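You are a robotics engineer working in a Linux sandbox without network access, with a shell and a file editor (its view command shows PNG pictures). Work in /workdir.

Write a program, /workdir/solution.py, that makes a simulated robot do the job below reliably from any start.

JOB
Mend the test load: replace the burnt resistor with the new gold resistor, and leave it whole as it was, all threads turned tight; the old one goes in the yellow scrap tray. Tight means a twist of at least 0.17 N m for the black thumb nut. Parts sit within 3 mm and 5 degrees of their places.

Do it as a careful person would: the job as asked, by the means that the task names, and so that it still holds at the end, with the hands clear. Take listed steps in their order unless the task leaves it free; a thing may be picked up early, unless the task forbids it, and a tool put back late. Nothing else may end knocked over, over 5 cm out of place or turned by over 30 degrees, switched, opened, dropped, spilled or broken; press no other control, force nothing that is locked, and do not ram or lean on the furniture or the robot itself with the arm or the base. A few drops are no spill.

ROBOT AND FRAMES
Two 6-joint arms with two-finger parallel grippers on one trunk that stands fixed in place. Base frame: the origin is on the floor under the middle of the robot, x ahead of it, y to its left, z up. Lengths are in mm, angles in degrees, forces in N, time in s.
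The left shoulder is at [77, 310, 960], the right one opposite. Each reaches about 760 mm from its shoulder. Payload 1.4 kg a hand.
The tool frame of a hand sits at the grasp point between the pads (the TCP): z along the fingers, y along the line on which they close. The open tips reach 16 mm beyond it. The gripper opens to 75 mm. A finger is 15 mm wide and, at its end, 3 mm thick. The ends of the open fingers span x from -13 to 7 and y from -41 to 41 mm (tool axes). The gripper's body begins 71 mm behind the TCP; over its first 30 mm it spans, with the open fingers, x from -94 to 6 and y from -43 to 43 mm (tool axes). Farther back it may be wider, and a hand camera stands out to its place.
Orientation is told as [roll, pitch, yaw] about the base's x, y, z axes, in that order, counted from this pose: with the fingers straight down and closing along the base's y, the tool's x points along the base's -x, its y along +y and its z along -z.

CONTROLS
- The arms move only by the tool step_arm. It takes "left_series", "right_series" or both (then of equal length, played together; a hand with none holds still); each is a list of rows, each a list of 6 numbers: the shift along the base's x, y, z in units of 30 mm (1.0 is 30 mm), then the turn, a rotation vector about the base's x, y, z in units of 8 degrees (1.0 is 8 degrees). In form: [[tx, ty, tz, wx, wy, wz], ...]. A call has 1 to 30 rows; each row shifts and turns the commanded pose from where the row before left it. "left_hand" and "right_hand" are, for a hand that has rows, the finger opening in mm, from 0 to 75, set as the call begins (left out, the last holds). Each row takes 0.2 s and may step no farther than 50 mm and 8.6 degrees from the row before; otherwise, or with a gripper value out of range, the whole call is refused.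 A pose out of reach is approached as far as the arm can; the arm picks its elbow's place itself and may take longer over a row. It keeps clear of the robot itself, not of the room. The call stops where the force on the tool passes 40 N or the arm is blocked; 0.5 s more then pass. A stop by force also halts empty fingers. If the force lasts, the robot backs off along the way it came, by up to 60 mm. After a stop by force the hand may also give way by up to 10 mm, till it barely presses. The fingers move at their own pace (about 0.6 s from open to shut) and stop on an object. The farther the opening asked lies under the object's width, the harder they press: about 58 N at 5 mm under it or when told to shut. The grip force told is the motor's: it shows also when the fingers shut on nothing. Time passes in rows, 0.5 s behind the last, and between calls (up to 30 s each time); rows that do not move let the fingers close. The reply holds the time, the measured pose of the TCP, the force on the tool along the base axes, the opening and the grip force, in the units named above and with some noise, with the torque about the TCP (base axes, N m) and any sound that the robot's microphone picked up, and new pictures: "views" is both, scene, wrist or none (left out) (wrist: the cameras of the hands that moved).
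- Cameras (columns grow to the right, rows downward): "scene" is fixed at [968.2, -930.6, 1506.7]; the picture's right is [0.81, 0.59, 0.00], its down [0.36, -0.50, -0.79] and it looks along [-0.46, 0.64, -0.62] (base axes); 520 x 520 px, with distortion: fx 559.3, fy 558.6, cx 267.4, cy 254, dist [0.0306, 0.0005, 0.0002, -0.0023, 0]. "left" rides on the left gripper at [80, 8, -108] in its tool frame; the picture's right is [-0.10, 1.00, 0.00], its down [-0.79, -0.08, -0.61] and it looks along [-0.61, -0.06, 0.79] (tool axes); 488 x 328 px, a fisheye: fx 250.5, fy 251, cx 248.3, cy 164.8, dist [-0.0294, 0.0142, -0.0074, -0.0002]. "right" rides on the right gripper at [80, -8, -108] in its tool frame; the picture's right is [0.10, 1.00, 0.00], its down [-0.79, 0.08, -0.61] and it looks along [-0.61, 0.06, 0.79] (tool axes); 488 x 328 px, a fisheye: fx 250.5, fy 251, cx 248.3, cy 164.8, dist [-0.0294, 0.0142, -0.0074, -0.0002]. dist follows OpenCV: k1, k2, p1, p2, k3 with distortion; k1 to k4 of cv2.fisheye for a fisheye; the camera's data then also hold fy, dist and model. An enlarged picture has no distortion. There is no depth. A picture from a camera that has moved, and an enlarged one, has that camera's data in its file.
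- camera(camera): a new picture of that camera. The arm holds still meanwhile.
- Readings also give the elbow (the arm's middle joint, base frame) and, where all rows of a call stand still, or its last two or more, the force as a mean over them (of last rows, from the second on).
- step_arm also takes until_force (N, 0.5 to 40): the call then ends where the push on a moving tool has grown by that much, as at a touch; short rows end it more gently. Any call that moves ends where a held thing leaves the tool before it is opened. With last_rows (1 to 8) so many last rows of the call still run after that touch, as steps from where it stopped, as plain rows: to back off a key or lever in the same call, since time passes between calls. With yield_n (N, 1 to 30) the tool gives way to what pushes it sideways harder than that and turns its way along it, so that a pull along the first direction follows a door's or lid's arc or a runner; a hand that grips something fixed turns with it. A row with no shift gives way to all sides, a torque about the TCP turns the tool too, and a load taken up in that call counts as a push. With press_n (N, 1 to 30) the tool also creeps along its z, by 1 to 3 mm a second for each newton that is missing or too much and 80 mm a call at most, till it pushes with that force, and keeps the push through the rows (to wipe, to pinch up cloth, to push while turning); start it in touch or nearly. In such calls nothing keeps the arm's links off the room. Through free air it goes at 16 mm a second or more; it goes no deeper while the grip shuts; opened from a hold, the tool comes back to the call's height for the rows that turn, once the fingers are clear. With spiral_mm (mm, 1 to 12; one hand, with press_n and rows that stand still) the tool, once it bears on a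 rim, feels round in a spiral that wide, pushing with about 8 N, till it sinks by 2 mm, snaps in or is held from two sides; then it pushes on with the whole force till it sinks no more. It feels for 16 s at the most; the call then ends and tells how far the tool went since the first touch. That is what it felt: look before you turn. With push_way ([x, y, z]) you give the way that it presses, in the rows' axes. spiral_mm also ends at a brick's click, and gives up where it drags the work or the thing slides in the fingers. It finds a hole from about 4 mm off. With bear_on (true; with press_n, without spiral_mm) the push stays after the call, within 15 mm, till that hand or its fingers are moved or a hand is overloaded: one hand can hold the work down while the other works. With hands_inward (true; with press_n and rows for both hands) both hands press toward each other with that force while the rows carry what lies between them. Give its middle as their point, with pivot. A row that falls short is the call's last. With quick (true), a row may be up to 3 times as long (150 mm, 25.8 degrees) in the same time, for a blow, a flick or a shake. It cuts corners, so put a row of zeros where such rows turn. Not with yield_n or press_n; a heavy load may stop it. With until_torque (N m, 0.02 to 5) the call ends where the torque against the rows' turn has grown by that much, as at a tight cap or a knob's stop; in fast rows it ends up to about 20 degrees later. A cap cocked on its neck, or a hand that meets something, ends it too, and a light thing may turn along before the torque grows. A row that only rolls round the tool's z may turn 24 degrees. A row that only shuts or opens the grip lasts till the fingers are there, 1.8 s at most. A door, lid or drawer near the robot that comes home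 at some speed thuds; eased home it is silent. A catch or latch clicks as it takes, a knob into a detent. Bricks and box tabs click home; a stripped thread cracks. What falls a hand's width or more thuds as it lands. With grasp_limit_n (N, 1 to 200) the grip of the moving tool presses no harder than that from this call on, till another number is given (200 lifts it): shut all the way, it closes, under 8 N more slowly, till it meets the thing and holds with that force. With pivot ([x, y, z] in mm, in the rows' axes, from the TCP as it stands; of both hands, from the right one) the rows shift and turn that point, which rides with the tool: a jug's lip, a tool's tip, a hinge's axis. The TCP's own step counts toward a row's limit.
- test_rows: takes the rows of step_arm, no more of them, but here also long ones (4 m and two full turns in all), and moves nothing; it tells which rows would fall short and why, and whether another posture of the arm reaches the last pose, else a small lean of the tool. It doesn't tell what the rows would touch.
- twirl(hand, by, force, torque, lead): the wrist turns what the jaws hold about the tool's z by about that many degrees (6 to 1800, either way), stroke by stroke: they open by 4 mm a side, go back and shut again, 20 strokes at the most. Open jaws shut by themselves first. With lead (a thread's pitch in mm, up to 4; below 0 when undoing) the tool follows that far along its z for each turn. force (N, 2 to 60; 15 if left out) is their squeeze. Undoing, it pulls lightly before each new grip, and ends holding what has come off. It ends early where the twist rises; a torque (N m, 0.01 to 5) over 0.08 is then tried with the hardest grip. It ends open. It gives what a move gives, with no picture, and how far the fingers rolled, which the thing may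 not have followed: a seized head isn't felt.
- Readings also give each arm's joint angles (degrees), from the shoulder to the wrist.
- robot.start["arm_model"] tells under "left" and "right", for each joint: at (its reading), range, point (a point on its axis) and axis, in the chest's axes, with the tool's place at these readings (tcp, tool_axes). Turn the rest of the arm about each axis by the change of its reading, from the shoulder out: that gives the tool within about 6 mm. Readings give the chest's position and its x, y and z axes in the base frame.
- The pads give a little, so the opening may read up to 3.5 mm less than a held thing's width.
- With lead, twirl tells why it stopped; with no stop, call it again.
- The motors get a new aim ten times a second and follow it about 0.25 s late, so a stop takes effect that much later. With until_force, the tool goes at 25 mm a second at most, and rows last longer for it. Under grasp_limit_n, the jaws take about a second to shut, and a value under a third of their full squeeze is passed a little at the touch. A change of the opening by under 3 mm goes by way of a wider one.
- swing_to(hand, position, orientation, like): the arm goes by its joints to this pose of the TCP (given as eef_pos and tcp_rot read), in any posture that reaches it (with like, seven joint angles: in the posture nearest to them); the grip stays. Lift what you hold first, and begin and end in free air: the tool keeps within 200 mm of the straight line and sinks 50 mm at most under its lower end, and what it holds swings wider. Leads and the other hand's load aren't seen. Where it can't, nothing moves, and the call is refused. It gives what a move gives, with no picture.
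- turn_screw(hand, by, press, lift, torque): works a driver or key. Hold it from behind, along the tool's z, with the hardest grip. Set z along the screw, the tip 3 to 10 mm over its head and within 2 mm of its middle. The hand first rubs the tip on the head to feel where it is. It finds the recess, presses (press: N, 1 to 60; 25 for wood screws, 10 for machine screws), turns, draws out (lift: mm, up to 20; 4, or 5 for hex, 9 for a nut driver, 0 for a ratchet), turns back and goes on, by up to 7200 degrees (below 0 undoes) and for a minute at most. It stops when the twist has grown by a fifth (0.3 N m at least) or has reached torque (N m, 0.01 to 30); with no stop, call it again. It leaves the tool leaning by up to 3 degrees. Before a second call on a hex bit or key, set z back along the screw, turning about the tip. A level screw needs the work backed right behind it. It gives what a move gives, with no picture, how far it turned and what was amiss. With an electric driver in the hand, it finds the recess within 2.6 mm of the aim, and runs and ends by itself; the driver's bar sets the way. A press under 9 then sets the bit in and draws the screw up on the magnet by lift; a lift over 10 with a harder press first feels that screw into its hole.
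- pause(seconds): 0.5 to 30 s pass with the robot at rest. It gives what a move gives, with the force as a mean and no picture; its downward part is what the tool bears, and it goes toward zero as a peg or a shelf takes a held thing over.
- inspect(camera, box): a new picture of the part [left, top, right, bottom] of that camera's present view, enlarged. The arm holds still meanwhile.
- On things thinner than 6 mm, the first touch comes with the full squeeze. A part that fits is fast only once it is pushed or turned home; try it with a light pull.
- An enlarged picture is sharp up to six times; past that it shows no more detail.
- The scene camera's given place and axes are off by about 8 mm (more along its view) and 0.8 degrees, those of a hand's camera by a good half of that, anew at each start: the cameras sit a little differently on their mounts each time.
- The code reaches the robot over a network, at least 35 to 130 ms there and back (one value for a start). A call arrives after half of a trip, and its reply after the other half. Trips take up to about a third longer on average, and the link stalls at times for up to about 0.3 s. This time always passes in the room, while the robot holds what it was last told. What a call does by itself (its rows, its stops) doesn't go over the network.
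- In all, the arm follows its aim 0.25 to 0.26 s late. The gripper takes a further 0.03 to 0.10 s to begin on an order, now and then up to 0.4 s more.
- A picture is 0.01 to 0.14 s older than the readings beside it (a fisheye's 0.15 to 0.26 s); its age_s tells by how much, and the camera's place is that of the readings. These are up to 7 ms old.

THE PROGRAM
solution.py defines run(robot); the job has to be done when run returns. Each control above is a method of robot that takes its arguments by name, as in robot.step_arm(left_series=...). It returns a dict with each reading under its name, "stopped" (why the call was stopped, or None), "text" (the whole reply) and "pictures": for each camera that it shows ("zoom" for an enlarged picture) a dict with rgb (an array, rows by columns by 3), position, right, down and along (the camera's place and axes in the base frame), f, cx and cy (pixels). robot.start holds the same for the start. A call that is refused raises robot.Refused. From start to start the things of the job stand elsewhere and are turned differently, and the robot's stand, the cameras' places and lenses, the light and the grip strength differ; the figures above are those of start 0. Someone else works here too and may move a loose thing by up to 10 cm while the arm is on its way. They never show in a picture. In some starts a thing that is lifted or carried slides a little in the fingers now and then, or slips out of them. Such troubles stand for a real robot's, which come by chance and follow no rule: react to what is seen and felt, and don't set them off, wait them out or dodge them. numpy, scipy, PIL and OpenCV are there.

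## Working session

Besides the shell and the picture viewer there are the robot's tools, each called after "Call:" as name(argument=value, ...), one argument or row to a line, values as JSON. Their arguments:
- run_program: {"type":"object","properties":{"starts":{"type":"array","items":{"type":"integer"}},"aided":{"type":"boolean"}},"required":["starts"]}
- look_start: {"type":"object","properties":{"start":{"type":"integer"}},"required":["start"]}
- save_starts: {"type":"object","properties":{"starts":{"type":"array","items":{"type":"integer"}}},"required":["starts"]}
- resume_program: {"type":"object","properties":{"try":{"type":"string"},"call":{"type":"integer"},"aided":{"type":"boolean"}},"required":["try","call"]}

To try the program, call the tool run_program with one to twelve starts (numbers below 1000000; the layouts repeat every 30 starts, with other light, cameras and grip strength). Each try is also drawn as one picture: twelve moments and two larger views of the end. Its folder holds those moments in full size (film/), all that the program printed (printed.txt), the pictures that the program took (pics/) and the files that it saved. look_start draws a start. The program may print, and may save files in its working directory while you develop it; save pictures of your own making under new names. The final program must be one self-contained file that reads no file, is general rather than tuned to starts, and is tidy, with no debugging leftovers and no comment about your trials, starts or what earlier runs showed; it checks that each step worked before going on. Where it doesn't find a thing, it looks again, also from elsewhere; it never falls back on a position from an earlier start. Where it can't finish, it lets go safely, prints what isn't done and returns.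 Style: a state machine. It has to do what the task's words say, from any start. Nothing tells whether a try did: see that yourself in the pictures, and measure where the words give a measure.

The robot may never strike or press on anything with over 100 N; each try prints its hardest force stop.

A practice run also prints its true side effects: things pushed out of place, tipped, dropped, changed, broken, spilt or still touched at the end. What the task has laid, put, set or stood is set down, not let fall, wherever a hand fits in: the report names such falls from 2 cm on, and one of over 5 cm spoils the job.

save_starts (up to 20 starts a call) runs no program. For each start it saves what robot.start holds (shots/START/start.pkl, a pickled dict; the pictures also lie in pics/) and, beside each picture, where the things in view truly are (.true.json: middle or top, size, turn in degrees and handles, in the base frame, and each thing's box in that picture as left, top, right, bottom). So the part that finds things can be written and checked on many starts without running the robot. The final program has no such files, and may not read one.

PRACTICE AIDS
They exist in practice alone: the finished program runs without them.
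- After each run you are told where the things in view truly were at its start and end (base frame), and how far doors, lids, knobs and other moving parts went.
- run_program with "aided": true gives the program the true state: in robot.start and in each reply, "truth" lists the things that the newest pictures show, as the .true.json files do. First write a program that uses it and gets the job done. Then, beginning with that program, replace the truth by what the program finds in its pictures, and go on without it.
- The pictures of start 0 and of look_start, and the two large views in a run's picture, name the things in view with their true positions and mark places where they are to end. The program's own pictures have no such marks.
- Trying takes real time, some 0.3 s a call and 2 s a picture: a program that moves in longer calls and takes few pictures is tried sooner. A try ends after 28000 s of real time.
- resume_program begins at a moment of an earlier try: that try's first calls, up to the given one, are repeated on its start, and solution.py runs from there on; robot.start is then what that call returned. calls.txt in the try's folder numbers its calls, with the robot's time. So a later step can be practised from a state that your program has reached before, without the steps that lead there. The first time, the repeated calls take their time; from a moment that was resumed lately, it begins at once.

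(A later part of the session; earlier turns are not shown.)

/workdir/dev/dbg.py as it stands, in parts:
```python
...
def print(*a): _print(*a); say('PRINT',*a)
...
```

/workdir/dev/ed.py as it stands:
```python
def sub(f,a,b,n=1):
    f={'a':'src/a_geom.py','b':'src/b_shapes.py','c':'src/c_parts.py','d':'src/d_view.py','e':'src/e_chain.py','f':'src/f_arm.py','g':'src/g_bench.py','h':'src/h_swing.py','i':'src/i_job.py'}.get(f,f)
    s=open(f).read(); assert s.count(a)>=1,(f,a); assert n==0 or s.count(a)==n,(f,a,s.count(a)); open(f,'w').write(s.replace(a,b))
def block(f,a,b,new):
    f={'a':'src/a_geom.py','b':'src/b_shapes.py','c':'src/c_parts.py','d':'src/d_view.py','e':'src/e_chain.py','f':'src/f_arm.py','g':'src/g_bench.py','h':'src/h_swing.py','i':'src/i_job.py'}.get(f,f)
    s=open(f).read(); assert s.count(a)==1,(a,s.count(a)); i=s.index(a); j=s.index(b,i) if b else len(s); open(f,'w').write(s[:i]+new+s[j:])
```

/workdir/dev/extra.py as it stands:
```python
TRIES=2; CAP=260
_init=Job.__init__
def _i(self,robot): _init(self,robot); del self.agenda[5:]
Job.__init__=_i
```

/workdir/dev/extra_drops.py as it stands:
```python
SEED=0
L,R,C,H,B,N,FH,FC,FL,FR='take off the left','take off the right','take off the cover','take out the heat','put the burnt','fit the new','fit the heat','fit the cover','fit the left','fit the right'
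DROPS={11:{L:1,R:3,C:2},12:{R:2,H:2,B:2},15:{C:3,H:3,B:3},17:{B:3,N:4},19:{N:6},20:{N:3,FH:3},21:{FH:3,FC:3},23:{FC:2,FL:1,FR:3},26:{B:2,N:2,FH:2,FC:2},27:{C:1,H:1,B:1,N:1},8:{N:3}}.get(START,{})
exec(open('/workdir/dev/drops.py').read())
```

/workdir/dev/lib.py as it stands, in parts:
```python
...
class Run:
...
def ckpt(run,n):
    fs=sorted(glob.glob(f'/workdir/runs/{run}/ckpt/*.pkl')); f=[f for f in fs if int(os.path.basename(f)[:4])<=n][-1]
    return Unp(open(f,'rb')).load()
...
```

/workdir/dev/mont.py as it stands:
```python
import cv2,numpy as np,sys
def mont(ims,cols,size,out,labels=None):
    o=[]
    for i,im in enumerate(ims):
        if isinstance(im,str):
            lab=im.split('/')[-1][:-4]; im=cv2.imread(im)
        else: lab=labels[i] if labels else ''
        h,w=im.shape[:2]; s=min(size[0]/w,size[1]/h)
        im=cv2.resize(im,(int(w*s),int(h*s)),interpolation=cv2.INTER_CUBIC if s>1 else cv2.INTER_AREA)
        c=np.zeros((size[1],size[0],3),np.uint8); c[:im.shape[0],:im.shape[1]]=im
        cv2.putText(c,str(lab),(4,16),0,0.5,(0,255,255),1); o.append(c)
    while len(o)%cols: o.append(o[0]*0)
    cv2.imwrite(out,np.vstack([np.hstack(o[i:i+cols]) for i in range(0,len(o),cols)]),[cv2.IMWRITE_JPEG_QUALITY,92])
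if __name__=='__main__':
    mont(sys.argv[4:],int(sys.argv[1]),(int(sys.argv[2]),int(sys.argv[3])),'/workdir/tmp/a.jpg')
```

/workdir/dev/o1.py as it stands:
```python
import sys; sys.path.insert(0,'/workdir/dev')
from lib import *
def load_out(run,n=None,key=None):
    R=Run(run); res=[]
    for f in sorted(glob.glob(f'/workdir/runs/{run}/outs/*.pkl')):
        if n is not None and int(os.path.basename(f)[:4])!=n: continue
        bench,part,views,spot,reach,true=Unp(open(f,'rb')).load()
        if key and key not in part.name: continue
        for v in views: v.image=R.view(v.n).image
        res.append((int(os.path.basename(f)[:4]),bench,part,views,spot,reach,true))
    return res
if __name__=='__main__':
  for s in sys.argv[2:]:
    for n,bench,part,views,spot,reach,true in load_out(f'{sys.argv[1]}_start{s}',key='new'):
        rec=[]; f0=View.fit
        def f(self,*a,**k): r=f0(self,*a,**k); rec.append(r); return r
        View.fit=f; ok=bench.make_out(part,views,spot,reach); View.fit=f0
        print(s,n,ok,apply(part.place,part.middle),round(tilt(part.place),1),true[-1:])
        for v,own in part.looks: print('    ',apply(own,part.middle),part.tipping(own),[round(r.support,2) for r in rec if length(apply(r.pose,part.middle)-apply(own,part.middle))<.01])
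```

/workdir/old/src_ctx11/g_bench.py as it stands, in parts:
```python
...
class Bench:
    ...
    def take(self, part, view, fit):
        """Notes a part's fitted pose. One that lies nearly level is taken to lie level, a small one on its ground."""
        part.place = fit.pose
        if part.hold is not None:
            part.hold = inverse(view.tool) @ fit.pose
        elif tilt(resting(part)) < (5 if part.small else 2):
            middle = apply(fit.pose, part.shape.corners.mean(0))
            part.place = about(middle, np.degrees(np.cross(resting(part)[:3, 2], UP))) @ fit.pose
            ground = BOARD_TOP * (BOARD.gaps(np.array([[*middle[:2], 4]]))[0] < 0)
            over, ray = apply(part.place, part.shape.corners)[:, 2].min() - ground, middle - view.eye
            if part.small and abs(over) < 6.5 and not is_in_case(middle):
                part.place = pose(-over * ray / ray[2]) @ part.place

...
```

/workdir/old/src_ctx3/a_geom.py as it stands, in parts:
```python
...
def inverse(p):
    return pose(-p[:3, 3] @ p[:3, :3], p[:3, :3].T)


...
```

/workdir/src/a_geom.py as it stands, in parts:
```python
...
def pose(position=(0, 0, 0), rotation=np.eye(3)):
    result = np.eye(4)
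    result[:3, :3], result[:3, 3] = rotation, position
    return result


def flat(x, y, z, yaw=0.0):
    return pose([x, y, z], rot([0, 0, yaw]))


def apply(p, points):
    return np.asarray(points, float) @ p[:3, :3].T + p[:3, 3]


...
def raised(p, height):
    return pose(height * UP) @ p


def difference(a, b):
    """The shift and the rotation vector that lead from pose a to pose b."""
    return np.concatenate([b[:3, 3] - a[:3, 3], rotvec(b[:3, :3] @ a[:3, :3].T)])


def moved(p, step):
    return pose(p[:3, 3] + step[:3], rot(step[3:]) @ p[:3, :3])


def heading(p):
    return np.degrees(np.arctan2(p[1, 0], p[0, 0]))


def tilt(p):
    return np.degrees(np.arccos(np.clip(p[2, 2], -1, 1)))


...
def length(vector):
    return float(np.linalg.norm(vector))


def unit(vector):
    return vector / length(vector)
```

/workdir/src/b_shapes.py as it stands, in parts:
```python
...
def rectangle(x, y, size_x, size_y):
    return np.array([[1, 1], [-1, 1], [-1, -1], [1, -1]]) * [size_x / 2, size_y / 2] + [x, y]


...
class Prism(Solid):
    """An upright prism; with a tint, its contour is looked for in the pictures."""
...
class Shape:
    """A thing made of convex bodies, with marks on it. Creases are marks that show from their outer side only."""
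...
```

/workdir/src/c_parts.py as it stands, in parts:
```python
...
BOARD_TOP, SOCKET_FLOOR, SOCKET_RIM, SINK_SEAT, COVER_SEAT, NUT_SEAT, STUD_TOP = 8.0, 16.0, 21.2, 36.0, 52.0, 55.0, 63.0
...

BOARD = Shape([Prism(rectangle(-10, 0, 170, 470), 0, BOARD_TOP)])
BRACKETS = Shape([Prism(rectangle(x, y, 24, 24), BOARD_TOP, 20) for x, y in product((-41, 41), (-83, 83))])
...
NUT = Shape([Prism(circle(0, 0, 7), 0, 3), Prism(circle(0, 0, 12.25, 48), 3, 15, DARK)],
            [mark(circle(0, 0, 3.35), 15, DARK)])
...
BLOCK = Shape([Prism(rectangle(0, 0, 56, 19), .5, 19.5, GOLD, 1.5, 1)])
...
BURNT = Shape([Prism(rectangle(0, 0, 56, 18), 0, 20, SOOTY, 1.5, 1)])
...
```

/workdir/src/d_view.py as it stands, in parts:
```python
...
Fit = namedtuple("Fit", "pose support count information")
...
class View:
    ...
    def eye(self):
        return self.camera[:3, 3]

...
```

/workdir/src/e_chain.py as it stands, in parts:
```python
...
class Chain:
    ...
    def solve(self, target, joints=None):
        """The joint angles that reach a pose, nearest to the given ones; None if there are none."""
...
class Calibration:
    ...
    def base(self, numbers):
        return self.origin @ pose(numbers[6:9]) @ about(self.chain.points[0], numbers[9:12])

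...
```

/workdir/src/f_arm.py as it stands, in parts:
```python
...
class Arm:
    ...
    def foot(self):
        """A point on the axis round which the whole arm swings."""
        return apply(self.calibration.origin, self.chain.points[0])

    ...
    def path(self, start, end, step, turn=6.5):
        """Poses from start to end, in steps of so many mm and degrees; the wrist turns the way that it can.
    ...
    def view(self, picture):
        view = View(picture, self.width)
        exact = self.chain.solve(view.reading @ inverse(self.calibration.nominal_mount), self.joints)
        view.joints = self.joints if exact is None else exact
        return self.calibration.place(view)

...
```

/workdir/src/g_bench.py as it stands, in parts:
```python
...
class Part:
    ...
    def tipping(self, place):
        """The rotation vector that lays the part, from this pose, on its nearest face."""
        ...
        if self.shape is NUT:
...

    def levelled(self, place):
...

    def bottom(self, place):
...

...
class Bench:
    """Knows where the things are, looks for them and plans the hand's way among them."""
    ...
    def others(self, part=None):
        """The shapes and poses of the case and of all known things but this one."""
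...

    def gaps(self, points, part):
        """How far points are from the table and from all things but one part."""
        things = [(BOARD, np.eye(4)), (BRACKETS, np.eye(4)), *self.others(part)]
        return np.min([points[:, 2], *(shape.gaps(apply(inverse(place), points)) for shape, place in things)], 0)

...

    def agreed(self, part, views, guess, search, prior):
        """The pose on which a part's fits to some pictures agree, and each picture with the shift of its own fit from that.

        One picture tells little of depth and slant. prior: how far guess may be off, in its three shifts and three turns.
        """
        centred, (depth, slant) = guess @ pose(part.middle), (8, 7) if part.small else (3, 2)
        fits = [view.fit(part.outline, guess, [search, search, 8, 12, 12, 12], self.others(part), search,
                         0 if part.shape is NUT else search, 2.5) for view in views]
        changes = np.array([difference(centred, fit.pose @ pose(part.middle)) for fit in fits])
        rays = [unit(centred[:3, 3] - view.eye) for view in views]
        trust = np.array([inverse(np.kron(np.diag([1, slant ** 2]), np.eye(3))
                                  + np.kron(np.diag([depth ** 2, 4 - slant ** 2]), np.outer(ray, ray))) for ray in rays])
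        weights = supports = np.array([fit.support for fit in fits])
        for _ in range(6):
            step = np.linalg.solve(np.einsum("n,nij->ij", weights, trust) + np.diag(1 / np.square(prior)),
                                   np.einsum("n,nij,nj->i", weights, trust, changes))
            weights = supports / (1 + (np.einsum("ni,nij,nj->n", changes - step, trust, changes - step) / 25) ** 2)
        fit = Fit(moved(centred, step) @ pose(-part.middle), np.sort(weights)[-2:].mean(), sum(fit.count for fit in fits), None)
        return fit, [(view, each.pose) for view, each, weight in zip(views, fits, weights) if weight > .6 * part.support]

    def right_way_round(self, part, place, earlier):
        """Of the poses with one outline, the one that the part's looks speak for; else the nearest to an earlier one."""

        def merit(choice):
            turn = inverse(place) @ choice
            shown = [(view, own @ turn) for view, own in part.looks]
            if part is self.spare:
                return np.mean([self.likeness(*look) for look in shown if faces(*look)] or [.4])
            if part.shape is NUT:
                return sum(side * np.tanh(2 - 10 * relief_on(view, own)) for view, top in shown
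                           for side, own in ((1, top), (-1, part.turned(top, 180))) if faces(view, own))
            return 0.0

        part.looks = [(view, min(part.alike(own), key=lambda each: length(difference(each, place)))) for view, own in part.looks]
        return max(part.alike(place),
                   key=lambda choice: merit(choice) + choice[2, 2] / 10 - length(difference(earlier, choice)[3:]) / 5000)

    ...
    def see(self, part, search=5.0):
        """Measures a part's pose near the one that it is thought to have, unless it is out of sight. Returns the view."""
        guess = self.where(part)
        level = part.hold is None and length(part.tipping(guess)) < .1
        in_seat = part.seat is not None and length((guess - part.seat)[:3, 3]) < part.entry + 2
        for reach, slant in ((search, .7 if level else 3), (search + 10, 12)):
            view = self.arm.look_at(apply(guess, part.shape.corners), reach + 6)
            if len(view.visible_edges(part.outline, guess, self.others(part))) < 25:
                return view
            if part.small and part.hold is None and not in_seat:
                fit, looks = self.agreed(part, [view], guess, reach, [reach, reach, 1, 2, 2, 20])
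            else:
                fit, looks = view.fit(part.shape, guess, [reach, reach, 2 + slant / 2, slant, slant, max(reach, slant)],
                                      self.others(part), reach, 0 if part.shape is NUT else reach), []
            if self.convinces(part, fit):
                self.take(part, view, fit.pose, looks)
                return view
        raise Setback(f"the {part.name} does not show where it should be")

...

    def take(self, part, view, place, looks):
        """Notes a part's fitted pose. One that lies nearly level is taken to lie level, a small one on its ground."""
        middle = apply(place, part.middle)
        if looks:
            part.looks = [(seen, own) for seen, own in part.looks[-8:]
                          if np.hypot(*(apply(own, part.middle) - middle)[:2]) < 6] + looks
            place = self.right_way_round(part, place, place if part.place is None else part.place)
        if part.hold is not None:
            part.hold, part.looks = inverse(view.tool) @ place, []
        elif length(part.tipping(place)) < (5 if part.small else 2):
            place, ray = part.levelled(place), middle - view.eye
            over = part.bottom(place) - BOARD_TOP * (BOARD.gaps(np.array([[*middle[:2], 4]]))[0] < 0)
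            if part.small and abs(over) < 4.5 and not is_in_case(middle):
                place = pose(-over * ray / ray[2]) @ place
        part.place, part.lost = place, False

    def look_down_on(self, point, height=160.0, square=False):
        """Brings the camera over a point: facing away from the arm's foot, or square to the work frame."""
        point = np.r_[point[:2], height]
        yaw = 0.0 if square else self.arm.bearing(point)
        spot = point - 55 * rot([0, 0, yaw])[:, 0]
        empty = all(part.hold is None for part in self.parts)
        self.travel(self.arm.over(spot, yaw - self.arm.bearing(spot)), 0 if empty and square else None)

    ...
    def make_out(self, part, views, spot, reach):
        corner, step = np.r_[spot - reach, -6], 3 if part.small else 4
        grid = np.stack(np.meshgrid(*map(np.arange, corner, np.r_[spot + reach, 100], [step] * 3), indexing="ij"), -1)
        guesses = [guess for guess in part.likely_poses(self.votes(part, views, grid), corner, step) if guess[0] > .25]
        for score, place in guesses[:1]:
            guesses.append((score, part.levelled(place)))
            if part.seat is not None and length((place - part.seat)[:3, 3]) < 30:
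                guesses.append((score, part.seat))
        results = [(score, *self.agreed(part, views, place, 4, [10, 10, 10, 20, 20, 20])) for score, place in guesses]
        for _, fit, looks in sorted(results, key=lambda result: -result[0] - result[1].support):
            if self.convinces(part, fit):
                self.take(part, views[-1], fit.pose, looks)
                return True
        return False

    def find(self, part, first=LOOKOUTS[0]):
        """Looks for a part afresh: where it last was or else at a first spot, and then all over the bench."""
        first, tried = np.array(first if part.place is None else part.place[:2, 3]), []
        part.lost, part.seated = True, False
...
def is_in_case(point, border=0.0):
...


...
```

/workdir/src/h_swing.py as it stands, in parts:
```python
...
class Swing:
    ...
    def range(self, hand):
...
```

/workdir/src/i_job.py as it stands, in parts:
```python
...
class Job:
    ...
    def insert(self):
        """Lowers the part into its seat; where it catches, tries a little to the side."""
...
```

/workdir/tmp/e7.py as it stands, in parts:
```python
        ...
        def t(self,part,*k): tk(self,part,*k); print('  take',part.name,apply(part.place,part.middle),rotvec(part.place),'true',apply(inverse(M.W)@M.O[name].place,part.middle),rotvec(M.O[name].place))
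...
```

```bash
cd /workdir; sed -n 76,146p src/e_chain.py; sed -n 1,119p src/b_shapes.py
```

```text
        if joints is None:
            return -90.0
        return (np.c_[joints - self.limits[:, 0], self.limits[:, 1] - joints] - reserve).min()


class Calibration:
    """Tells where hand and camera truly are, from the joints' readings. It learns from pictures of the case.

    Its numbers are the offsets of the six joints, the shift and turn of the arm's base, the shift
    of the hand on the wrist and the turn of the camera on the hand. The anchor takes up the rest,
    so that the latest sighting is met exactly.
    """

    def __init__(self, start, side):
        self.chain = Chain(start, side)
        self.nominal_mount = inverse(self.chain.tool) @ camera_pose(start["pictures"][side])
        self.origin, self.anchor, self.camera_shift = np.eye(4), np.eye(4), np.zeros(3)
        self.spread = np.repeat([3.0, 25.0, 2.5, 2.5, 0.5], [6, 3, 3, 3, 3])
        self.numbers = np.zeros(18)
        self.sightings = []

    def base(self, numbers):
        return self.origin @ pose(numbers[6:9]) @ about(self.chain.points[0], numbers[9:12])

    def mount(self, numbers):
        return about(GRIP_POINT, numbers[15:]) @ pose(self.camera_shift) @ self.nominal_mount

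    def tool(self, joints):
        numbers = self.numbers
        return self.anchor @ self.base(numbers) @ self.chain.place(joints + numbers[:6]) @ pose(numbers[12:15])

    def joints_for(self, tool, near=None):
        numbers = self.numbers
        target = inverse(self.anchor @ self.base(numbers)) @ tool @ pose(-numbers[12:15])
        joints = self.chain.solve(target, None if near is None else near + numbers[:6])
        return None if joints is None else joints - numbers[:6]

    def place(self, view):
        view.tool = self.tool(view.joints)
        view.camera = view.tool @ self.mount(self.numbers)
        return view

    def learn(self, view, fit, place):
        """Takes in that the thing of this fit truly has the given pose."""
        noise = np.diag(np.repeat([0.7, 0.2], 3) ** 2) + 4 * inverse(fit.information + 1e-4 * np.eye(6))
        seen = inverse(view.camera) @ fit.pose
        known = [np.abs(sighting[0] - view.joints).max() < 6 for sighting in self.sightings]
        if sum(known) < 2:
            self.sightings.append((view.joints, seen, place, inverse(np.linalg.cholesky(noise))))
            self.update()
        self.anchor = np.eye(4)
        self.anchor = place @ inverse(self.tool(view.joints) @ self.mount(self.numbers) @ seen)
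        self.place(view)

    def errors(self, numbers):
        base, hand = self.base(numbers), pose(numbers[12:15]) @ self.mount(numbers)
        return np.concatenate([weight @ difference(place, base @ self.chain.place(joints + numbers[:6]) @ hand @ seen)
                               for joints, seen, place, weight in self.sightings])

    def update(self):
        """Fits the numbers to all sightings; those that disagree with the rest count less."""
        errors = self.errors(self.numbers)
        slopes = np.stack([self.errors(self.numbers + step) - errors for step in .05 * np.eye(18)], 1) / .05
        step, weights = np.zeros(18), np.ones(len(errors))
        for _ in range(5):
            step = -np.linalg.solve(slopes.T @ (slopes * weights[:, None]) + np.diag(self.spread ** -2),
                                    slopes.T @ (weights * errors) + self.numbers / self.spread ** 2)
            weights = 1 / np.sqrt(1 + ((errors + slopes @ step) / 2) ** 2)
        self.numbers = self.numbers + step


# ------------------------------------------------------------------ shapes

# A tint weighs red, green, blue and the least of the three so that a thing stands out from what surrounds it.
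RED, GOLD, SOOTY = (1, -.5, -.5, 0), (.5, .5, -1, 0), (0, -.5, -.5, 0)
LIGHT, DARK, GREY = (.33, .33, .33, 0), (-.33, -.33, -.33, 0), (0, 0, 0, 1)


def edge(a, b, outward, tint, step=3.0, trim=0.0):
    """Samples of an edge, as rows of point, direction, outward direction and tint."""
    a, b = np.asarray(a, float), np.asarray(b, float)
    size = length(b - a)
    way = (b - a) / size
    count = max(1, round((size - 2 * trim) / step))
    along = trim + (np.arange(count) + .5) / count * (size - 2 * trim)
    return np.c_[a + along[:, None] * way, np.tile(np.r_[way, outward, tint], (count, 1))]


def mirrored(samples, signs=((1, 1), (1, -1), (-1, 1), (-1, -1))):
    """Edge samples with their mirror images in x and y."""
    return np.vstack([samples * np.r_[[x, y, 1] * 3, 1, 1, 1, 1] for x, y in signs])


def rectangle(x, y, size_x, size_y):
    return np.array([[1, 1], [-1, 1], [-1, -1], [1, -1]]) * [size_x / 2, size_y / 2] + [x, y]


def circle(x, y, radius, sides=24):
    angles = np.arange(sides) * 2 * np.pi / sides
    return np.c_[x + radius * np.cos(angles), y + radius * np.sin(angles)]


def mark(outline, z, tint, step=3.0, trim=0.0):
    """The edge of a flat patch that has more of the tint than what lies around it."""
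    return np.vstack([edge([*a, z], [*b, z], [b[1] - a[1], a[0] - b[0], 0] / np.hypot(*(b - a)), tint, step, trim)
                      for a, b in zip(outline, np.roll(outline, -1, 0))])


class Solid:
    """A convex body."""

    def __init__(self, corners):
        self.corners = np.asarray(corners, float)
        self.planes = np.unique(ConvexHull(self.corners).equations.round(6), axis=0)

    def hides(self, eye, points, grow):
        """Tells for each point whether this body lies between it and the eye."""
        outside = self.planes[:, :3] @ eye + self.planes[:, 3] - grow
        rate = (points - eye) @ self.planes[:, :3].T
        crossing = -outside / np.where(np.abs(rate) < 1e-9, 1e-9, rate)
        enters = np.where(rate <= -1e-9, crossing, 0).max(1)
        leaves = np.where(rate > -1e-9, crossing, 1).min(1)
        return np.maximum(enters, 0) < np.minimum(leaves, 1)

    def gaps(self, points):
        return (points @ self.planes[:, :3].T + self.planes[:, 3]).max(1)

    def contour(self, eye):
        return []


class Prism(Solid):
    """An upright prism; with a tint, its contour is looked for in the pictures."""

    def __init__(self, outline, low, high, tint=None, step=2.0, trim=0.0):
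        count = len(outline)
        super().__init__(np.c_[np.vstack([outline, outline]), np.repeat([low, high], count)])
        self.edges = []
        if tint is None:
            return
        sides = np.roll(outline, -1, 0) - outline
        normals = np.c_[sides[:, 1], -sides[:, 0], np.zeros(count)] / np.hypot(*sides.T)[:, None]
        for i in range(count):
            a, b = outline[i], outline[(i + 1) % count]
            for start, end, other in (([*a, high], [*b, high], UP), ([*a, low], [*b, low], -UP),
                                      ([*a, low], [*a, high], normals[i - 1])):
                samples = edge(start, end, normals[i] + other, tint, step, trim)
                self.edges.append((np.array(start), normals[i], other, samples))

    def contour(self, eye):
        return [samples for point, one, other, samples in self.edges
                if ((eye - point) @ one > 0) != ((eye - point) @ other > 0)]


class Shape:
    """A thing made of convex bodies, with marks on it. Creases are marks that show from their outer side only."""

    def __init__(self, solids, marks=(), creases=()):
        self.solids, self.marks, self.creases = solids, list(marks), creases
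        self.corners = np.vstack([np.zeros((0, 3))] + ([s.corners for s in solids] or [m[:, :3] for m in marks]))

    def hides(self, eye, points, grow):
        return np.any([np.zeros(len(points), bool)] + [solid.hides(eye, points, grow) for solid in self.solids], 0)

    def gaps(self, points):
        return np.min([solid.gaps(points) for solid in self.solids], 0)

    def edges(self, eye, with_marks=True):
        contours = [samples for solid in self.solids for samples in solid.contour(eye)]
        creases = [rows[((eye - rows[:, :3]) * rows[:, 6:9]).sum(1) > 0] for rows in self.creases]
        rows = np.vstack(contours + (self.marks + creases if with_marks or not contours else []))
        return rows[~self.hides(eye, rows[:, :3], -0.15)]

    @cache
    def probes(self, step=6.0):
        """Points spread over the bodies."""
        return np.vstack([np.linspace(a, b, int(length(b - a) / step) + 2) for solid in self.solids
                          for a, b in combinations(solid.corners[::len(solid.corners) // 16 + 1], 2)])


def finger_solids(width):
    """The fingers at this opening, in the tool frame."""
    sections = ((16, -6, 2.5), (-15, -28, 6.5), (-71, -70, 24))
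    return [Solid([[x, side * (width / 2 + y), z] for z, back, thick in pair for x in (6, back) for y in (0, thick)])
            for side in (-1, 1) for pair in (sections[:2], sections[1:])]


def fingertip_shape(width):
    """The edges that the camera sees of the fingers' ends, in the tool frame."""
    lines = (((5.5, 1.1, 16), (5.5, 2.0, 16), (1, 0, 1), .15), ((6, 2.56, 13), (6, 5.21, -2), (0, 1, 0), 1.5),
```

```bash
cd /workdir; python3 - <<'E'
import sys; sys.path.insert(0,'dev')
from lib import *
for s in (7,8,11,12,13,15,17,18,19,20,21,24):
    j=ckpt(f'017_start{s}',999); c=j.arm.calibration; R=Run(f'017_start{s}')
    case=[t['centre'] for v in R.D['views'] for t in v['truth'] or [] if t['name']=='test load case'][0]
    P=[165,150,858]; off=np.array([case[0],case[1],800])
    print(s,case,apply(c.origin,P)+off-P,apply(c.base(c.numbers),P)+off-P,c.chain.points[0])
E
```

```text
7 [410.0, 0.0, 835.0] [  3.58 -14.48   2.36] [1.97 6.11 6.03] [ 59.96 300.19 919.  ]
8 [410.0, 150.0, 835.0] [-5.64 22.55  1.44] [ 8.23 -3.05 -3.54] [ 60.  300.  919.1]
11 [410.0, 0.0, 835.0] [-0.3   7.04 -0.72] [-6.46 -4.52  2.53] [ 59.86 300.09 919.1 ]
12 [410.0, 100.0, 835.0] [-2.54 14.11 -4.37] [ 5.69 -0.92 -4.61] [ 59.86 299.99 918.9 ]
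13 [460.0, 50.0, 835.0] [ 18.47 -21.01  16.5 ] [-29.31   1.02   2.58] [ 60.16 300.09 919.3 ]
15 [410.0, 0.0, 835.0] [ 14.21 -10.37   2.74] [-9.51 -1.02  5.8 ] [ 60.06 299.99 919.1 ]
17 [410.0, 0.0, 835.0] [-14.97  20.71 -17.  ] [25.3   1.01 -1.37] [ 60.06 299.79 919.2 ]
18 [510.0, 100.0, 835.0] [  1.97   6.27 -20.15] [15.02  8.58 -3.71] [ 59.96 300.09 919.1 ]
19 [460.0, 50.0, 835.0] [ -5.06   6.59 -17.24] [14.95  4.13 -1.7 ] [ 60.16 300.19 919.3 ]
20 [510.0, 100.0, 835.0] [  0.54 -17.72   0.57] [0.3  7.61 6.95] [ 60.1 300.1 919.2]
21 [360.0, 100.0, 835.0] [ -5.58 -24.74   7.07] [-4.7   6.4  -0.74] [ 60.  300.1 919.1]
24 [460.0, 0.0, 835.0] [  3.6  -18.71  13.91] [-10.95   2.49   6.41] [ 59.96 299.99 919.  ]
```

```bash
cd /workdir; cat > dev/o2.py <<'E'
import sys; sys.path.insert(0,'/workdir/dev')
from o1 import *
for s in sys.argv[2:]:
    for n,bench,part,views,spot,reach,true in load_out(f'{sys.argv[1]}_start{s}',key='new'):
        ok=bench.make_out(part,views,spot,reach)
        print(s,n,ok,apply(part.place,part.middle),round(tilt(part.place),1),[t for t in true if t[0][2]!=26])
        part.outline=part.shape
        fit,looks=bench.agreed(part,views,part.place,4,[10,10,10,20,20,20])
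        print('   =>',apply(fit.pose,part.middle),part.tipping(fit.pose),round(fit.support,2))
        for v,own in looks: print('    ',apply(own,part.middle),part.tipping(own))
E
python3 dev/o2.py 017 7 11 12 13 15 17 19 20 24 18 8
```

```text
7 32 True [-56.53 118.1   18.  ] 0.0 [([-56.0, 118.0, 18.0], -108.0, 0)]
   => [-56.22 118.28  17.39] [ 0.07 -0.62  0.  ] 0.93
     [-56.41 118.12  17.13] [ 1.12 -0.66  0.  ]
     [-57.31 119.07  18.4 ] [-0.2  -1.36  0.  ]
     [-55.24 118.41  16.1 ] [-0.43  0.41  0.  ]
11 29 True [ 66.21 172.28  18.  ] 0.0 [([66.0, 167.0, 18.0], 16.0, 0)]
   => [ 64.64 171.53  21.2 ] [-0.9   0.93  0.  ] 0.93
     [ 65.69 170.86  17.23] [ 0.71 -0.27  0.  ]
     [ 71.23 168.49  18.89] [ 0.65  2.61 -0.  ]
     [ 64.2  172.11  17.89] [-1.25  1.83  0.  ]
12 29 True [-27.17 172.53  18.  ] 0.0 [([-28.0, 169.0, 18.0], -105.0, 0)]
   => [-29.29 171.09  22.37] [-0.93 -0.21  0.  ] 0.91
     [-28.44 169.18  17.26] [ 0.45 -0.33  0.  ]
     [-26.28 169.91  20.34] [-1.04 -0.92  0.  ]
     [-26.72 173.33  17.12] [-1.55  0.67  0.  ]
13 29 True [ 20.09 192.6   20.  ] 5.5 [([20.0, 192.0, 18.0], -38.0, 0)]
   => [ 20.3  192.77  19.73] [ 1.04  1.19 -0.  ] 0.74
     [ 20.32 191.93  17.45] [ 2.65  2.31 -0.  ]
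     [ 25.79 191.76  15.43] [-0.82  2.81  0.  ]
     [ 21.12 193.24  19.1 ] [ 1.36 -0.07  0.  ]
15 29 True [ 26.39 145.    22.67] 6.6 [([29.0, 143.0, 18.0], -179.0, 0)]
   => [ 26.39 144.96  22.59] [-1.9   3.21  0.  ] 0.9
     [ 27.28 143.01  16.76] [ 0.79  0.75 -0.  ]
     [ 29.85 142.21  20.78] [-0.16 10.02  0.  ]
     [ 28.74 146.49  17.15] [-0.   1.6  0. ]
17 32 True [-89.2 102.9  18. ] 0.0 [([-88.0, 103.0, 18.0], -145.0, 0)]
   => [-88.4  103.01  17.11] [-0.8  -0.26  0.  ] 0.82
     [-88.61 103.1   17.23] [-0.52 -1.3   0.  ]
     [-89.89 103.9   17.98] [-1.05 -0.43  0.  ]
     [-86.94 103.09  15.97] [-1.21  0.71  0.  ]
19 29 True [ 26.68 214.33  19.36] 6.7 [([25.0, 214.0, 18.0], 19.0, 0)]
   => [ 26.74 214.26  19.21] [-3.03  2.79  0.  ] 0.88
     [ 27.55 213.56  16.58] [ 0.33  0.96 -0.  ]
     [ 29.25 212.87  17.47] [-2.75  9.75  0.  ]
     [ 27.45 215.41  17.23] [-0.92  2.18  0.  ]
20 31 True [-93.2  119.92  17.62] 5.3 [([-93.0, 120.0, 18.0], 37.0, 0)]
   => [-93.46 120.28  17.4 ] [-0.78  0.44  0.  ] 0.95
     [-93.67 120.03  17.31] [ 0.76 -0.11  0.  ]
     [-92.51 120.3   16.24] [-0.24  1.36  0.  ]
     [-92.46 120.85  16.2 ] [-1.4   0.57  0.  ]
24 29 True [ 15.19 299.96  15.37] 0.0 [([20.0, 297.0, 10.0], -91.0, 0)]
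   => [ 14.66 300.    16.01] [-0.62 -0.73  0.  ] 0.84
     [ 17.07 298.16  10.27] [ 0.88 -0.3   0.  ]
     [ 14.89 299.77  17.15] [-0.83 -2.93  0.  ]
     [ 15.95 302.24   9.86] [-0.94 -0.31  0.  ]
18 29 True [  2.92 258.92  15.55] 90.0 [([3.0, 257.0, 9.0], 142.0, 90)]
   => [  3.08 258.93  15.13] [-0.55 -0.19  0.  ] 0.87
     [  4.99 256.89   8.32] [ 2.16  2.65 -0.  ]
     [  9.41 258.52  10.66] [-0.59  0.35  0.  ]
     [  5.55 262.23   9.04] [-1.77  0.12  0.  ]
18 44 True [-71.05 312.06  14.45] 90.0 [([-75.0, 309.0, 9.0], 97.0, 90)]
   => [-73.47 311.99  15.39] [-1.11 -0.34  0.  ] 0.94
     [-71.65 310.43   9.2 ] [ 1.1   2.86 -0.  ]
     [-68.46 312.44  11.53] [-1.01  0.1   0.  ]
     [-72.25 315.16   9.8 ] [-2.61 -0.32  0.  ]
8 28 True [-118.54  -39.03    8.88] 90.0 [([-118.0, -39.0, 9.0], 177.0, 90)]
   => [-120.43  -39.11   12.08] [ 0.05 -0.89  0.  ] 0.76
     [-120.86  -41.7     7.99] [-2.61 -1.22  0.  ]
     [-114.96  -44.92    4.61] [ 1.95 -1.57  0.  ]
     [-117.72  -38.66    8.35] [ 0.09  0.29 -0.  ]
8 49 True [-118.47  -39.25    8.88] 90.0 [([-118.0, -39.0, 9.0], 177.0, 90)]
   => [-119.58  -39.43   10.86] [ 0.47 -0.75  0.  ] 0.69
     [-119.7   -41.62    6.41] [-1.14 -0.61  0.  ]
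     [-114.82  -45.01    4.38] [ 2.12 -1.7   0.  ]
     [-117.98  -38.84    8.43] [-0.06  0.34  0.  ]
```

```bash
cd /workdir; cat > tmp/e.py <<'E'
from ed import sub, block
block('g','    def agreed(self','    def right_way_round','''    def agreed(self, part, shape, views, guess, search, prior):
        """The pose on which a shape's fits to some pictures agree, and each of those pictures with its own fit.

        One picture tells little of depth and slant. prior: how far guess may be off, in its three shifts and three turns.
        """
        centred, (depth, slant) = guess @ pose(part.middle), (8, 7) if shape in (NUT, BURNT, BLOCK) else (3, 3)
        fits = [view.fit(shape, guess, [search, search, 8, 12, 12, 12], self.others(part), search,
                         0 if shape is NUT else search, 2.5) for view in views]
        changes = np.array([difference(centred, fit.pose @ pose(part.middle)) for fit in fits])
        rays = [unit(centred[:3, 3] - view.eye) for view in views]
        trust = np.array([inverse(np.kron(np.diag([3, slant ** 2]), np.eye(3))
                                  + np.kron(np.diag([depth ** 2, 4 - slant ** 2]), np.outer(ray, ray))) for ray in rays])
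        weights = supports = np.array([fit.support for fit in fits])
        for _ in range(6):
            step = np.linalg.solve(np.einsum("n,nij->ij", weights, trust) + np.diag(1 / np.square(prior)),
                                   np.einsum("n,nij,nj->i", weights, trust, changes))
            weights = supports / (1 + (np.einsum("ni,nij,nj->n", changes - step, trust, changes - step) / 25) ** 2)
        fit = Fit(moved(centred, step) @ pose(-part.middle), np.sort(weights)[-2:].mean(), sum(fit.count for fit in fits), None)
        return fit, [(view, each.pose) for view, each, weight in zip(views, fits, weights) if weight > .6 * part.support]

''')
sub('g','fit, looks = self.agreed(part, [view], guess, reach, [reach, reach, 1, 2, 2, 20])','fit, looks = self.agreed(part, part.outline, [view], guess, reach, [reach + 4, reach + 4, 1, 2, 2, 20])')
sub('g','''results = [(score, *self.agreed(part, views, place, 4, [10, 10, 10, 20, 20, 20])) for score, place in guesses]''','''results = [(score, *self.agreed(part, part.outline, views, place, 4 if part.small else 8, [10, 10, 10, 20, 20, 20]))
                   for score, place in guesses]''')
sub('g','''            place = self.right_way_round(part, place, place if part.place is None else part.place)
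''','''            place = self.right_way_round(part, place, place if part.place is None else part.place)
            if part.outline is not part.shape:
                place = self.agreed(part, part.shape, [seen for seen, _ in looks], place, 3, [6, 6, 4, 6, 6, 10])[0].pose
''')
sub('g','''        elif length(part.tipping(place)) < (5 if part.small else 2):
            place, ray = part.levelled(place), middle - view.eye
''','''        elif length(part.tipping(place)) < (9 if part.small else 2):
            place, ray = part.levelled(place), apply(place, part.middle) - view.eye
''')
sub('g','if part.small and abs(over) < 4.5 and not is_in_case(middle):','if part.small and abs(over) < 6.5 and not is_in_case(middle):')
sub('g','''        """How far points are from the table and from all things but one part."""
        things = [(BOARD, np.eye(4)), (BRACKETS, np.eye(4)), *self.others(part)]''','''        """How far points are from the table, the robot's stand and all things but one part."""
        things = [(STAND, flat(*self.arm.foot[:2], 0, heading(self.arm.calibration.origin))),
                  (BOARD, np.eye(4)), (BRACKETS, np.eye(4)), *self.others(part)]''')
sub('c','''BOARD = Shape(''','''STAND = Shape([Prism(rectangle(0, -300, 250, 860), 0, 58)])    # the robot's own, round the left arm's foot
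BOARD = Shape(''')
E
PYTHONPATH=dev python3 tmp/e.py; cat > dev/o2.py <<'E'
import sys; sys.path.insert(0,'/workdir/dev')
from o1 import *
for s in sys.argv[3:]:
    for n,bench,part,views,spot,reach,true in load_out(f'{sys.argv[1]}_start{s}',key=sys.argv[2]):
        rec=[]; f0=Bench.convinces
        def f(self,p,fit): rec.append(round(fit.support,2)); return f0(self,p,fit)
        Bench.convinces=f; t=time.time(); ok=bench.make_out(part,views,spot,reach); Bench.convinces=f0
        print(s,n,part.name[:9],ok and (apply(part.place,part.middle).round(1).tolist(),round(heading(part.place)),round(tilt(part.place))),*rec,[t for t in true if t[0][2]!=26],'%.1fs'%(time.time()-t))
E
python3 dev/o2.py 017 '' 7 11 12 13 15 17 19 20 24 18 8
```

```text
7 21 scrap tra ([50.7, -156.8, 21.8], -171, 0) 0.85 [([46.0, -155.0, 21.0], 99.0, 0)] 3.7s
7 32 new resis ([-56.6, 118.2, 18.0], -18, 0) 0.72 [([-56.0, 118.0, 18.0], -108.0, 0)] 3.1s
11 21 scrap tra ([3.7, -177.6, 19.7], -180, 0) 0.85 [([0.0, -175.0, 21.0], -90.0, 0)] 3.8s
11 29 new resis ([65.7, 171.8, 18.0], 106, 0) 0.62 [([66.0, 167.0, 18.0], 16.0, 0)] 3.0s
12 21 scrap tra ([1.6, -178.6, 21.4], -180, 0) 0.83 [([0.0, -175.0, 21.0], -90.0, 0)] 3.4s
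12 29 new resis ([-27.0, 171.5, 18.0], -14, 0) 0.8 [([-28.0, 169.0, 18.0], -105.0, 0)] 2.8s
13 21 scrap tra ([10.9, -173.9, 20.2], -21, 0) 0.85 [([9.0, -171.0, 21.0], -112.0, 0)] 3.5s
13 29 new resis ([21.6, 192.6, 18.0], 52, 0) 0.62 [([20.0, 192.0, 18.0], -38.0, 0)] 2.9s
15 21 scrap tra ([2.8, -177.0, 20.6], 0, 0) 0.85 [([0.0, -175.0, 21.0], -90.0, 0)] 3.6s
15 29 new resis ([28.6, 144.9, 18.0], 91, 0) 0.74 [([29.0, 143.0, 18.0], -179.0, 0)] 3.0s
17 21 scrap tra ([5.6, -179.2, 20.8], 180, 0) 0.82 [([0.0, -175.0, 21.0], -90.0, 0)] 3.8s
17 32 new resis ([-89.0, 103.0, 18.0], 126, 0) 0.73 [([-88.0, 103.0, 18.0], -145.0, 0)] 3.0s
19 21 scrap tra ([1.2, -178.6, 20.8], 180, 0) 0.84 [([0.0, -175.0, 21.0], -90.0, 0)] 3.2s
19 29 new resis ([27.4, 214.1, 18.0], 109, 0) 0.74 [([25.0, 214.0, 18.0], 19.0, 0)] 2.6s
20 20 scrap tra ([5.1, -177.9, 21.3], 180, 0) 0.77 [([0.0, -175.0, 21.0], -90.0, 0)] 3.4s
20 31 new resis ([-93.6, 119.8, 18.0], -53, 0) 0.62 [([-93.0, 120.0, 18.0], 37.0, 0)] 2.9s
24 21 scrap tra ([1.4, -177.2, 20.7], 180, 0) 0.78 [([0.0, -175.0, 21.0], -90.0, 0)] 3.6s
24 29 new resis ([17.3, 301.6, 10.0], 179, 0) 0.85 [([20.0, 297.0, 10.0], -91.0, 0)] 3.0s
18 21 scrap tra ([0.7, -178.1, 20.2], 0, 0) 0.83 [([0.0, -175.0, 21.0], -90.0, 0)] 3.7s
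18 29 new resis ([6.3, 260.6, 8.9], -172, 90) 0.87 [([3.0, 257.0, 9.0], 142.0, 90)] 2.9s
18 44 new resis ([-68.3, 314.1, 8.9], 9, 90) 0.61 [([-75.0, 309.0, 9.0], 97.0, 90)] 2.8s
8 20 scrap tra ([0.7, -178.4, 20.9], -180, 0) 0.83 [([0.0, -175.0, 21.0], -90.0, 0)] 3.8s
8 28 new resis ([-119.2, -40.6, 8.9], 87, 90) 0.96 [([-118.0, -39.0, 9.0], 177.0, 90)] 2.8s
8 49 new resis ([-118.9, -40.5, 8.9], 87, 90) 0.96 [([-118.0, -39.0, 9.0], 177.0, 90)] 3.0s
```

```bash
cd /workdir; cat > tmp/e.py <<'E'
from ed import sub, block
block('g','    def take(self','    def look_down_on','''    def take(self, part, view, place, looks):
        """Notes a part's fitted pose. One that lies nearly level is taken to lie level."""
        if looks:
            part.looks = [(seen, own) for seen, own in part.looks[-8:]
                          if np.hypot(*(apply(own, part.middle) - apply(place, part.middle))[:2]) < 8] + looks
            place = self.right_way_round(part, place, place if part.place is None else part.place)
            if part.outline is not part.shape:
                place = self.agreed(part, part.shape, [seen for seen, _ in looks], place, 3, [6, 6, 4, 6, 6, 10])[0].pose
        if part.hold is not None:
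            part.hold, part.looks = inverse(view.tool) @ place, []
        elif length(part.tipping(place)) < (9 if part.small else 2):
            place = part.levelled(place)
        part.place, part.lost = place, False

''')
sub('g','''                self.take(part, views[-1], fit.pose, looks)
                return True
''','''                self.take(part, views[-1], fit.pose, looks)
                middle = apply(part.place, part.middle)
                over = part.bottom(part.place) - BOARD_TOP * (BOARD.gaps(np.array([[*middle[:2], 4]]))[0] < 0)
                if part.small and abs(over) < 6.5 and not is_in_case(middle):
                    part.place = raised(part.place, -over * (length(part.tipping(part.place)) < .1))
                return True
''')
E
PYTHONPATH=dev python3 tmp/e.py; python3 dev/o2.py 017 new 11 15 24 18 8; cat dev/mall.sh; sed -n 1,163p dev/mock.py | grep -n "agreed\|make_out\|def " | head -40
```

```text
11 29 new resis ([65.0, 171.4, 18.0], 106, 0) 0.62 [([66.0, 167.0, 18.0], 16.0, 0)] 3.8s
15 29 new resis ([27.7, 144.4, 18.0], 91, 0) 0.74 [([29.0, 143.0, 18.0], -179.0, 0)] 3.6s
24 29 new resis ([15.8, 300.0, 10.0], 179, 0) 0.85 [([20.0, 297.0, 10.0], -91.0, 0)] 3.7s
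18 29 new resis ([5.1, 259.2, 8.9], -172, 90) 0.87 [([3.0, 257.0, 9.0], 142.0, 90)] 3.7s
18 44 new resis ([-69.3, 312.3, 8.9], 9, 90) 0.61 [([-75.0, 309.0, 9.0], 97.0, 90)] 3.5s
8 28 new resis ([-119.1, -40.6, 8.9], 87, 90) 0.96 [([-118.0, -39.0, 9.0], 177.0, 90)] 3.6s
8 49 new resis ([-118.6, -40.5, 8.9], 87, 90) 0.96 [([-118.0, -39.0, 9.0], 177.0, 90)] 3.3s
#!/bin/sh
cd /workdir; mkdir -p tmp/m; echo "$@" | tr ' ' '\n' | OMP_NUM_THREADS=1 xargs -P2 -I{} sh -c 'timeout 2400 python dev/mock.py {} > tmp/m/{}.txt 2>&1'; for n in "$@"; do tail -n 14 tmp/m/$n.txt | cut -c1-${W:-420}; done
7:    def __init__(s,name,shape,place,col): s.name,s.shape,s.place,s.col=name,shape,place,np.array(col,float); s.fixed=None; s.turns=0
10:    def __init__(s,n,verbose=False):
31:    def reply(s,**k):
37:    def support(s,o,P):
44:    def step_arm(s,left_series=None,right_series=None,left_hand=None,quick=False,grasp_limit_n=None):
101:    def drop(s):
109:    def render(s,pic,size):
122:    def camera(s,camera): return s.reply(pictures={camera:s.render(s.start['pictures']['left'],(328,488))})
123:    def inspect(s,camera,box):
127:def oracle(self,shape,guess,spread,others=(),search=0,turn=0,reach=1.5):
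146:def one(n,verbose):
150:        def w(f=getattr(job,name),name=name):
```

```bash
cd /workdir; W=200 dev/mall.sh 8 18 2>&1 | tail -20; cp dev/extra_drops.py dev/extra.py; cat dev/mk.sh; dev/mk.sh; rm -f tmp/ABORT
```

```text
The test load is mended.
8 calls 752 pics 175 t 1061 cpu 48 set() (np.float64(3.2), 'board', 638) spare [-0.  0. 16.] 0 [0, 0, 0, 0, 0, 0, 0] nuts [np.float64(-0.08), np.float64(-0.08)]
    new r>[-20 180]180t90/[ 0 22] new r>[-22 191]60t16/[-30  40] left >[  0 132]-100t0/[-10  22] right>[ 50 132]-100t0/[-10  22] cover>[  0 414]0t0/[ 0 22] heat >[  0 280]90t0/[ 0 22] burnt>[   0 -175
The test load is mended.
18 calls 746 pics 175 t 1028 cpu 44 {'fall spare 3'} (np.float64(-0.2), 'board', 40) spare [-0.  -0.1 16. ] 0 [0, 0, 0, 0, 0, 0, 0] nuts [np.float64(-0.08), np.float64(-0.07)]
    new r>[-18 186]20t28/[-70 -16] left >[  0 132]-100t0/[-10  22] right>[-50 132]-100t0/[-10  29] cover>[  0 414]0t0/[ 0 22] heat >[  0 280]90t0/[ 0 22] burnt>[   0 -175]-45t0/[-45  29] new r>[ 28 19
#!/bin/sh
cd /workdir; cat src/[a-z]_*.py dev/dbg.py > solution.py; python -c "import ast;ast.parse(open('solution.py').read())"
```

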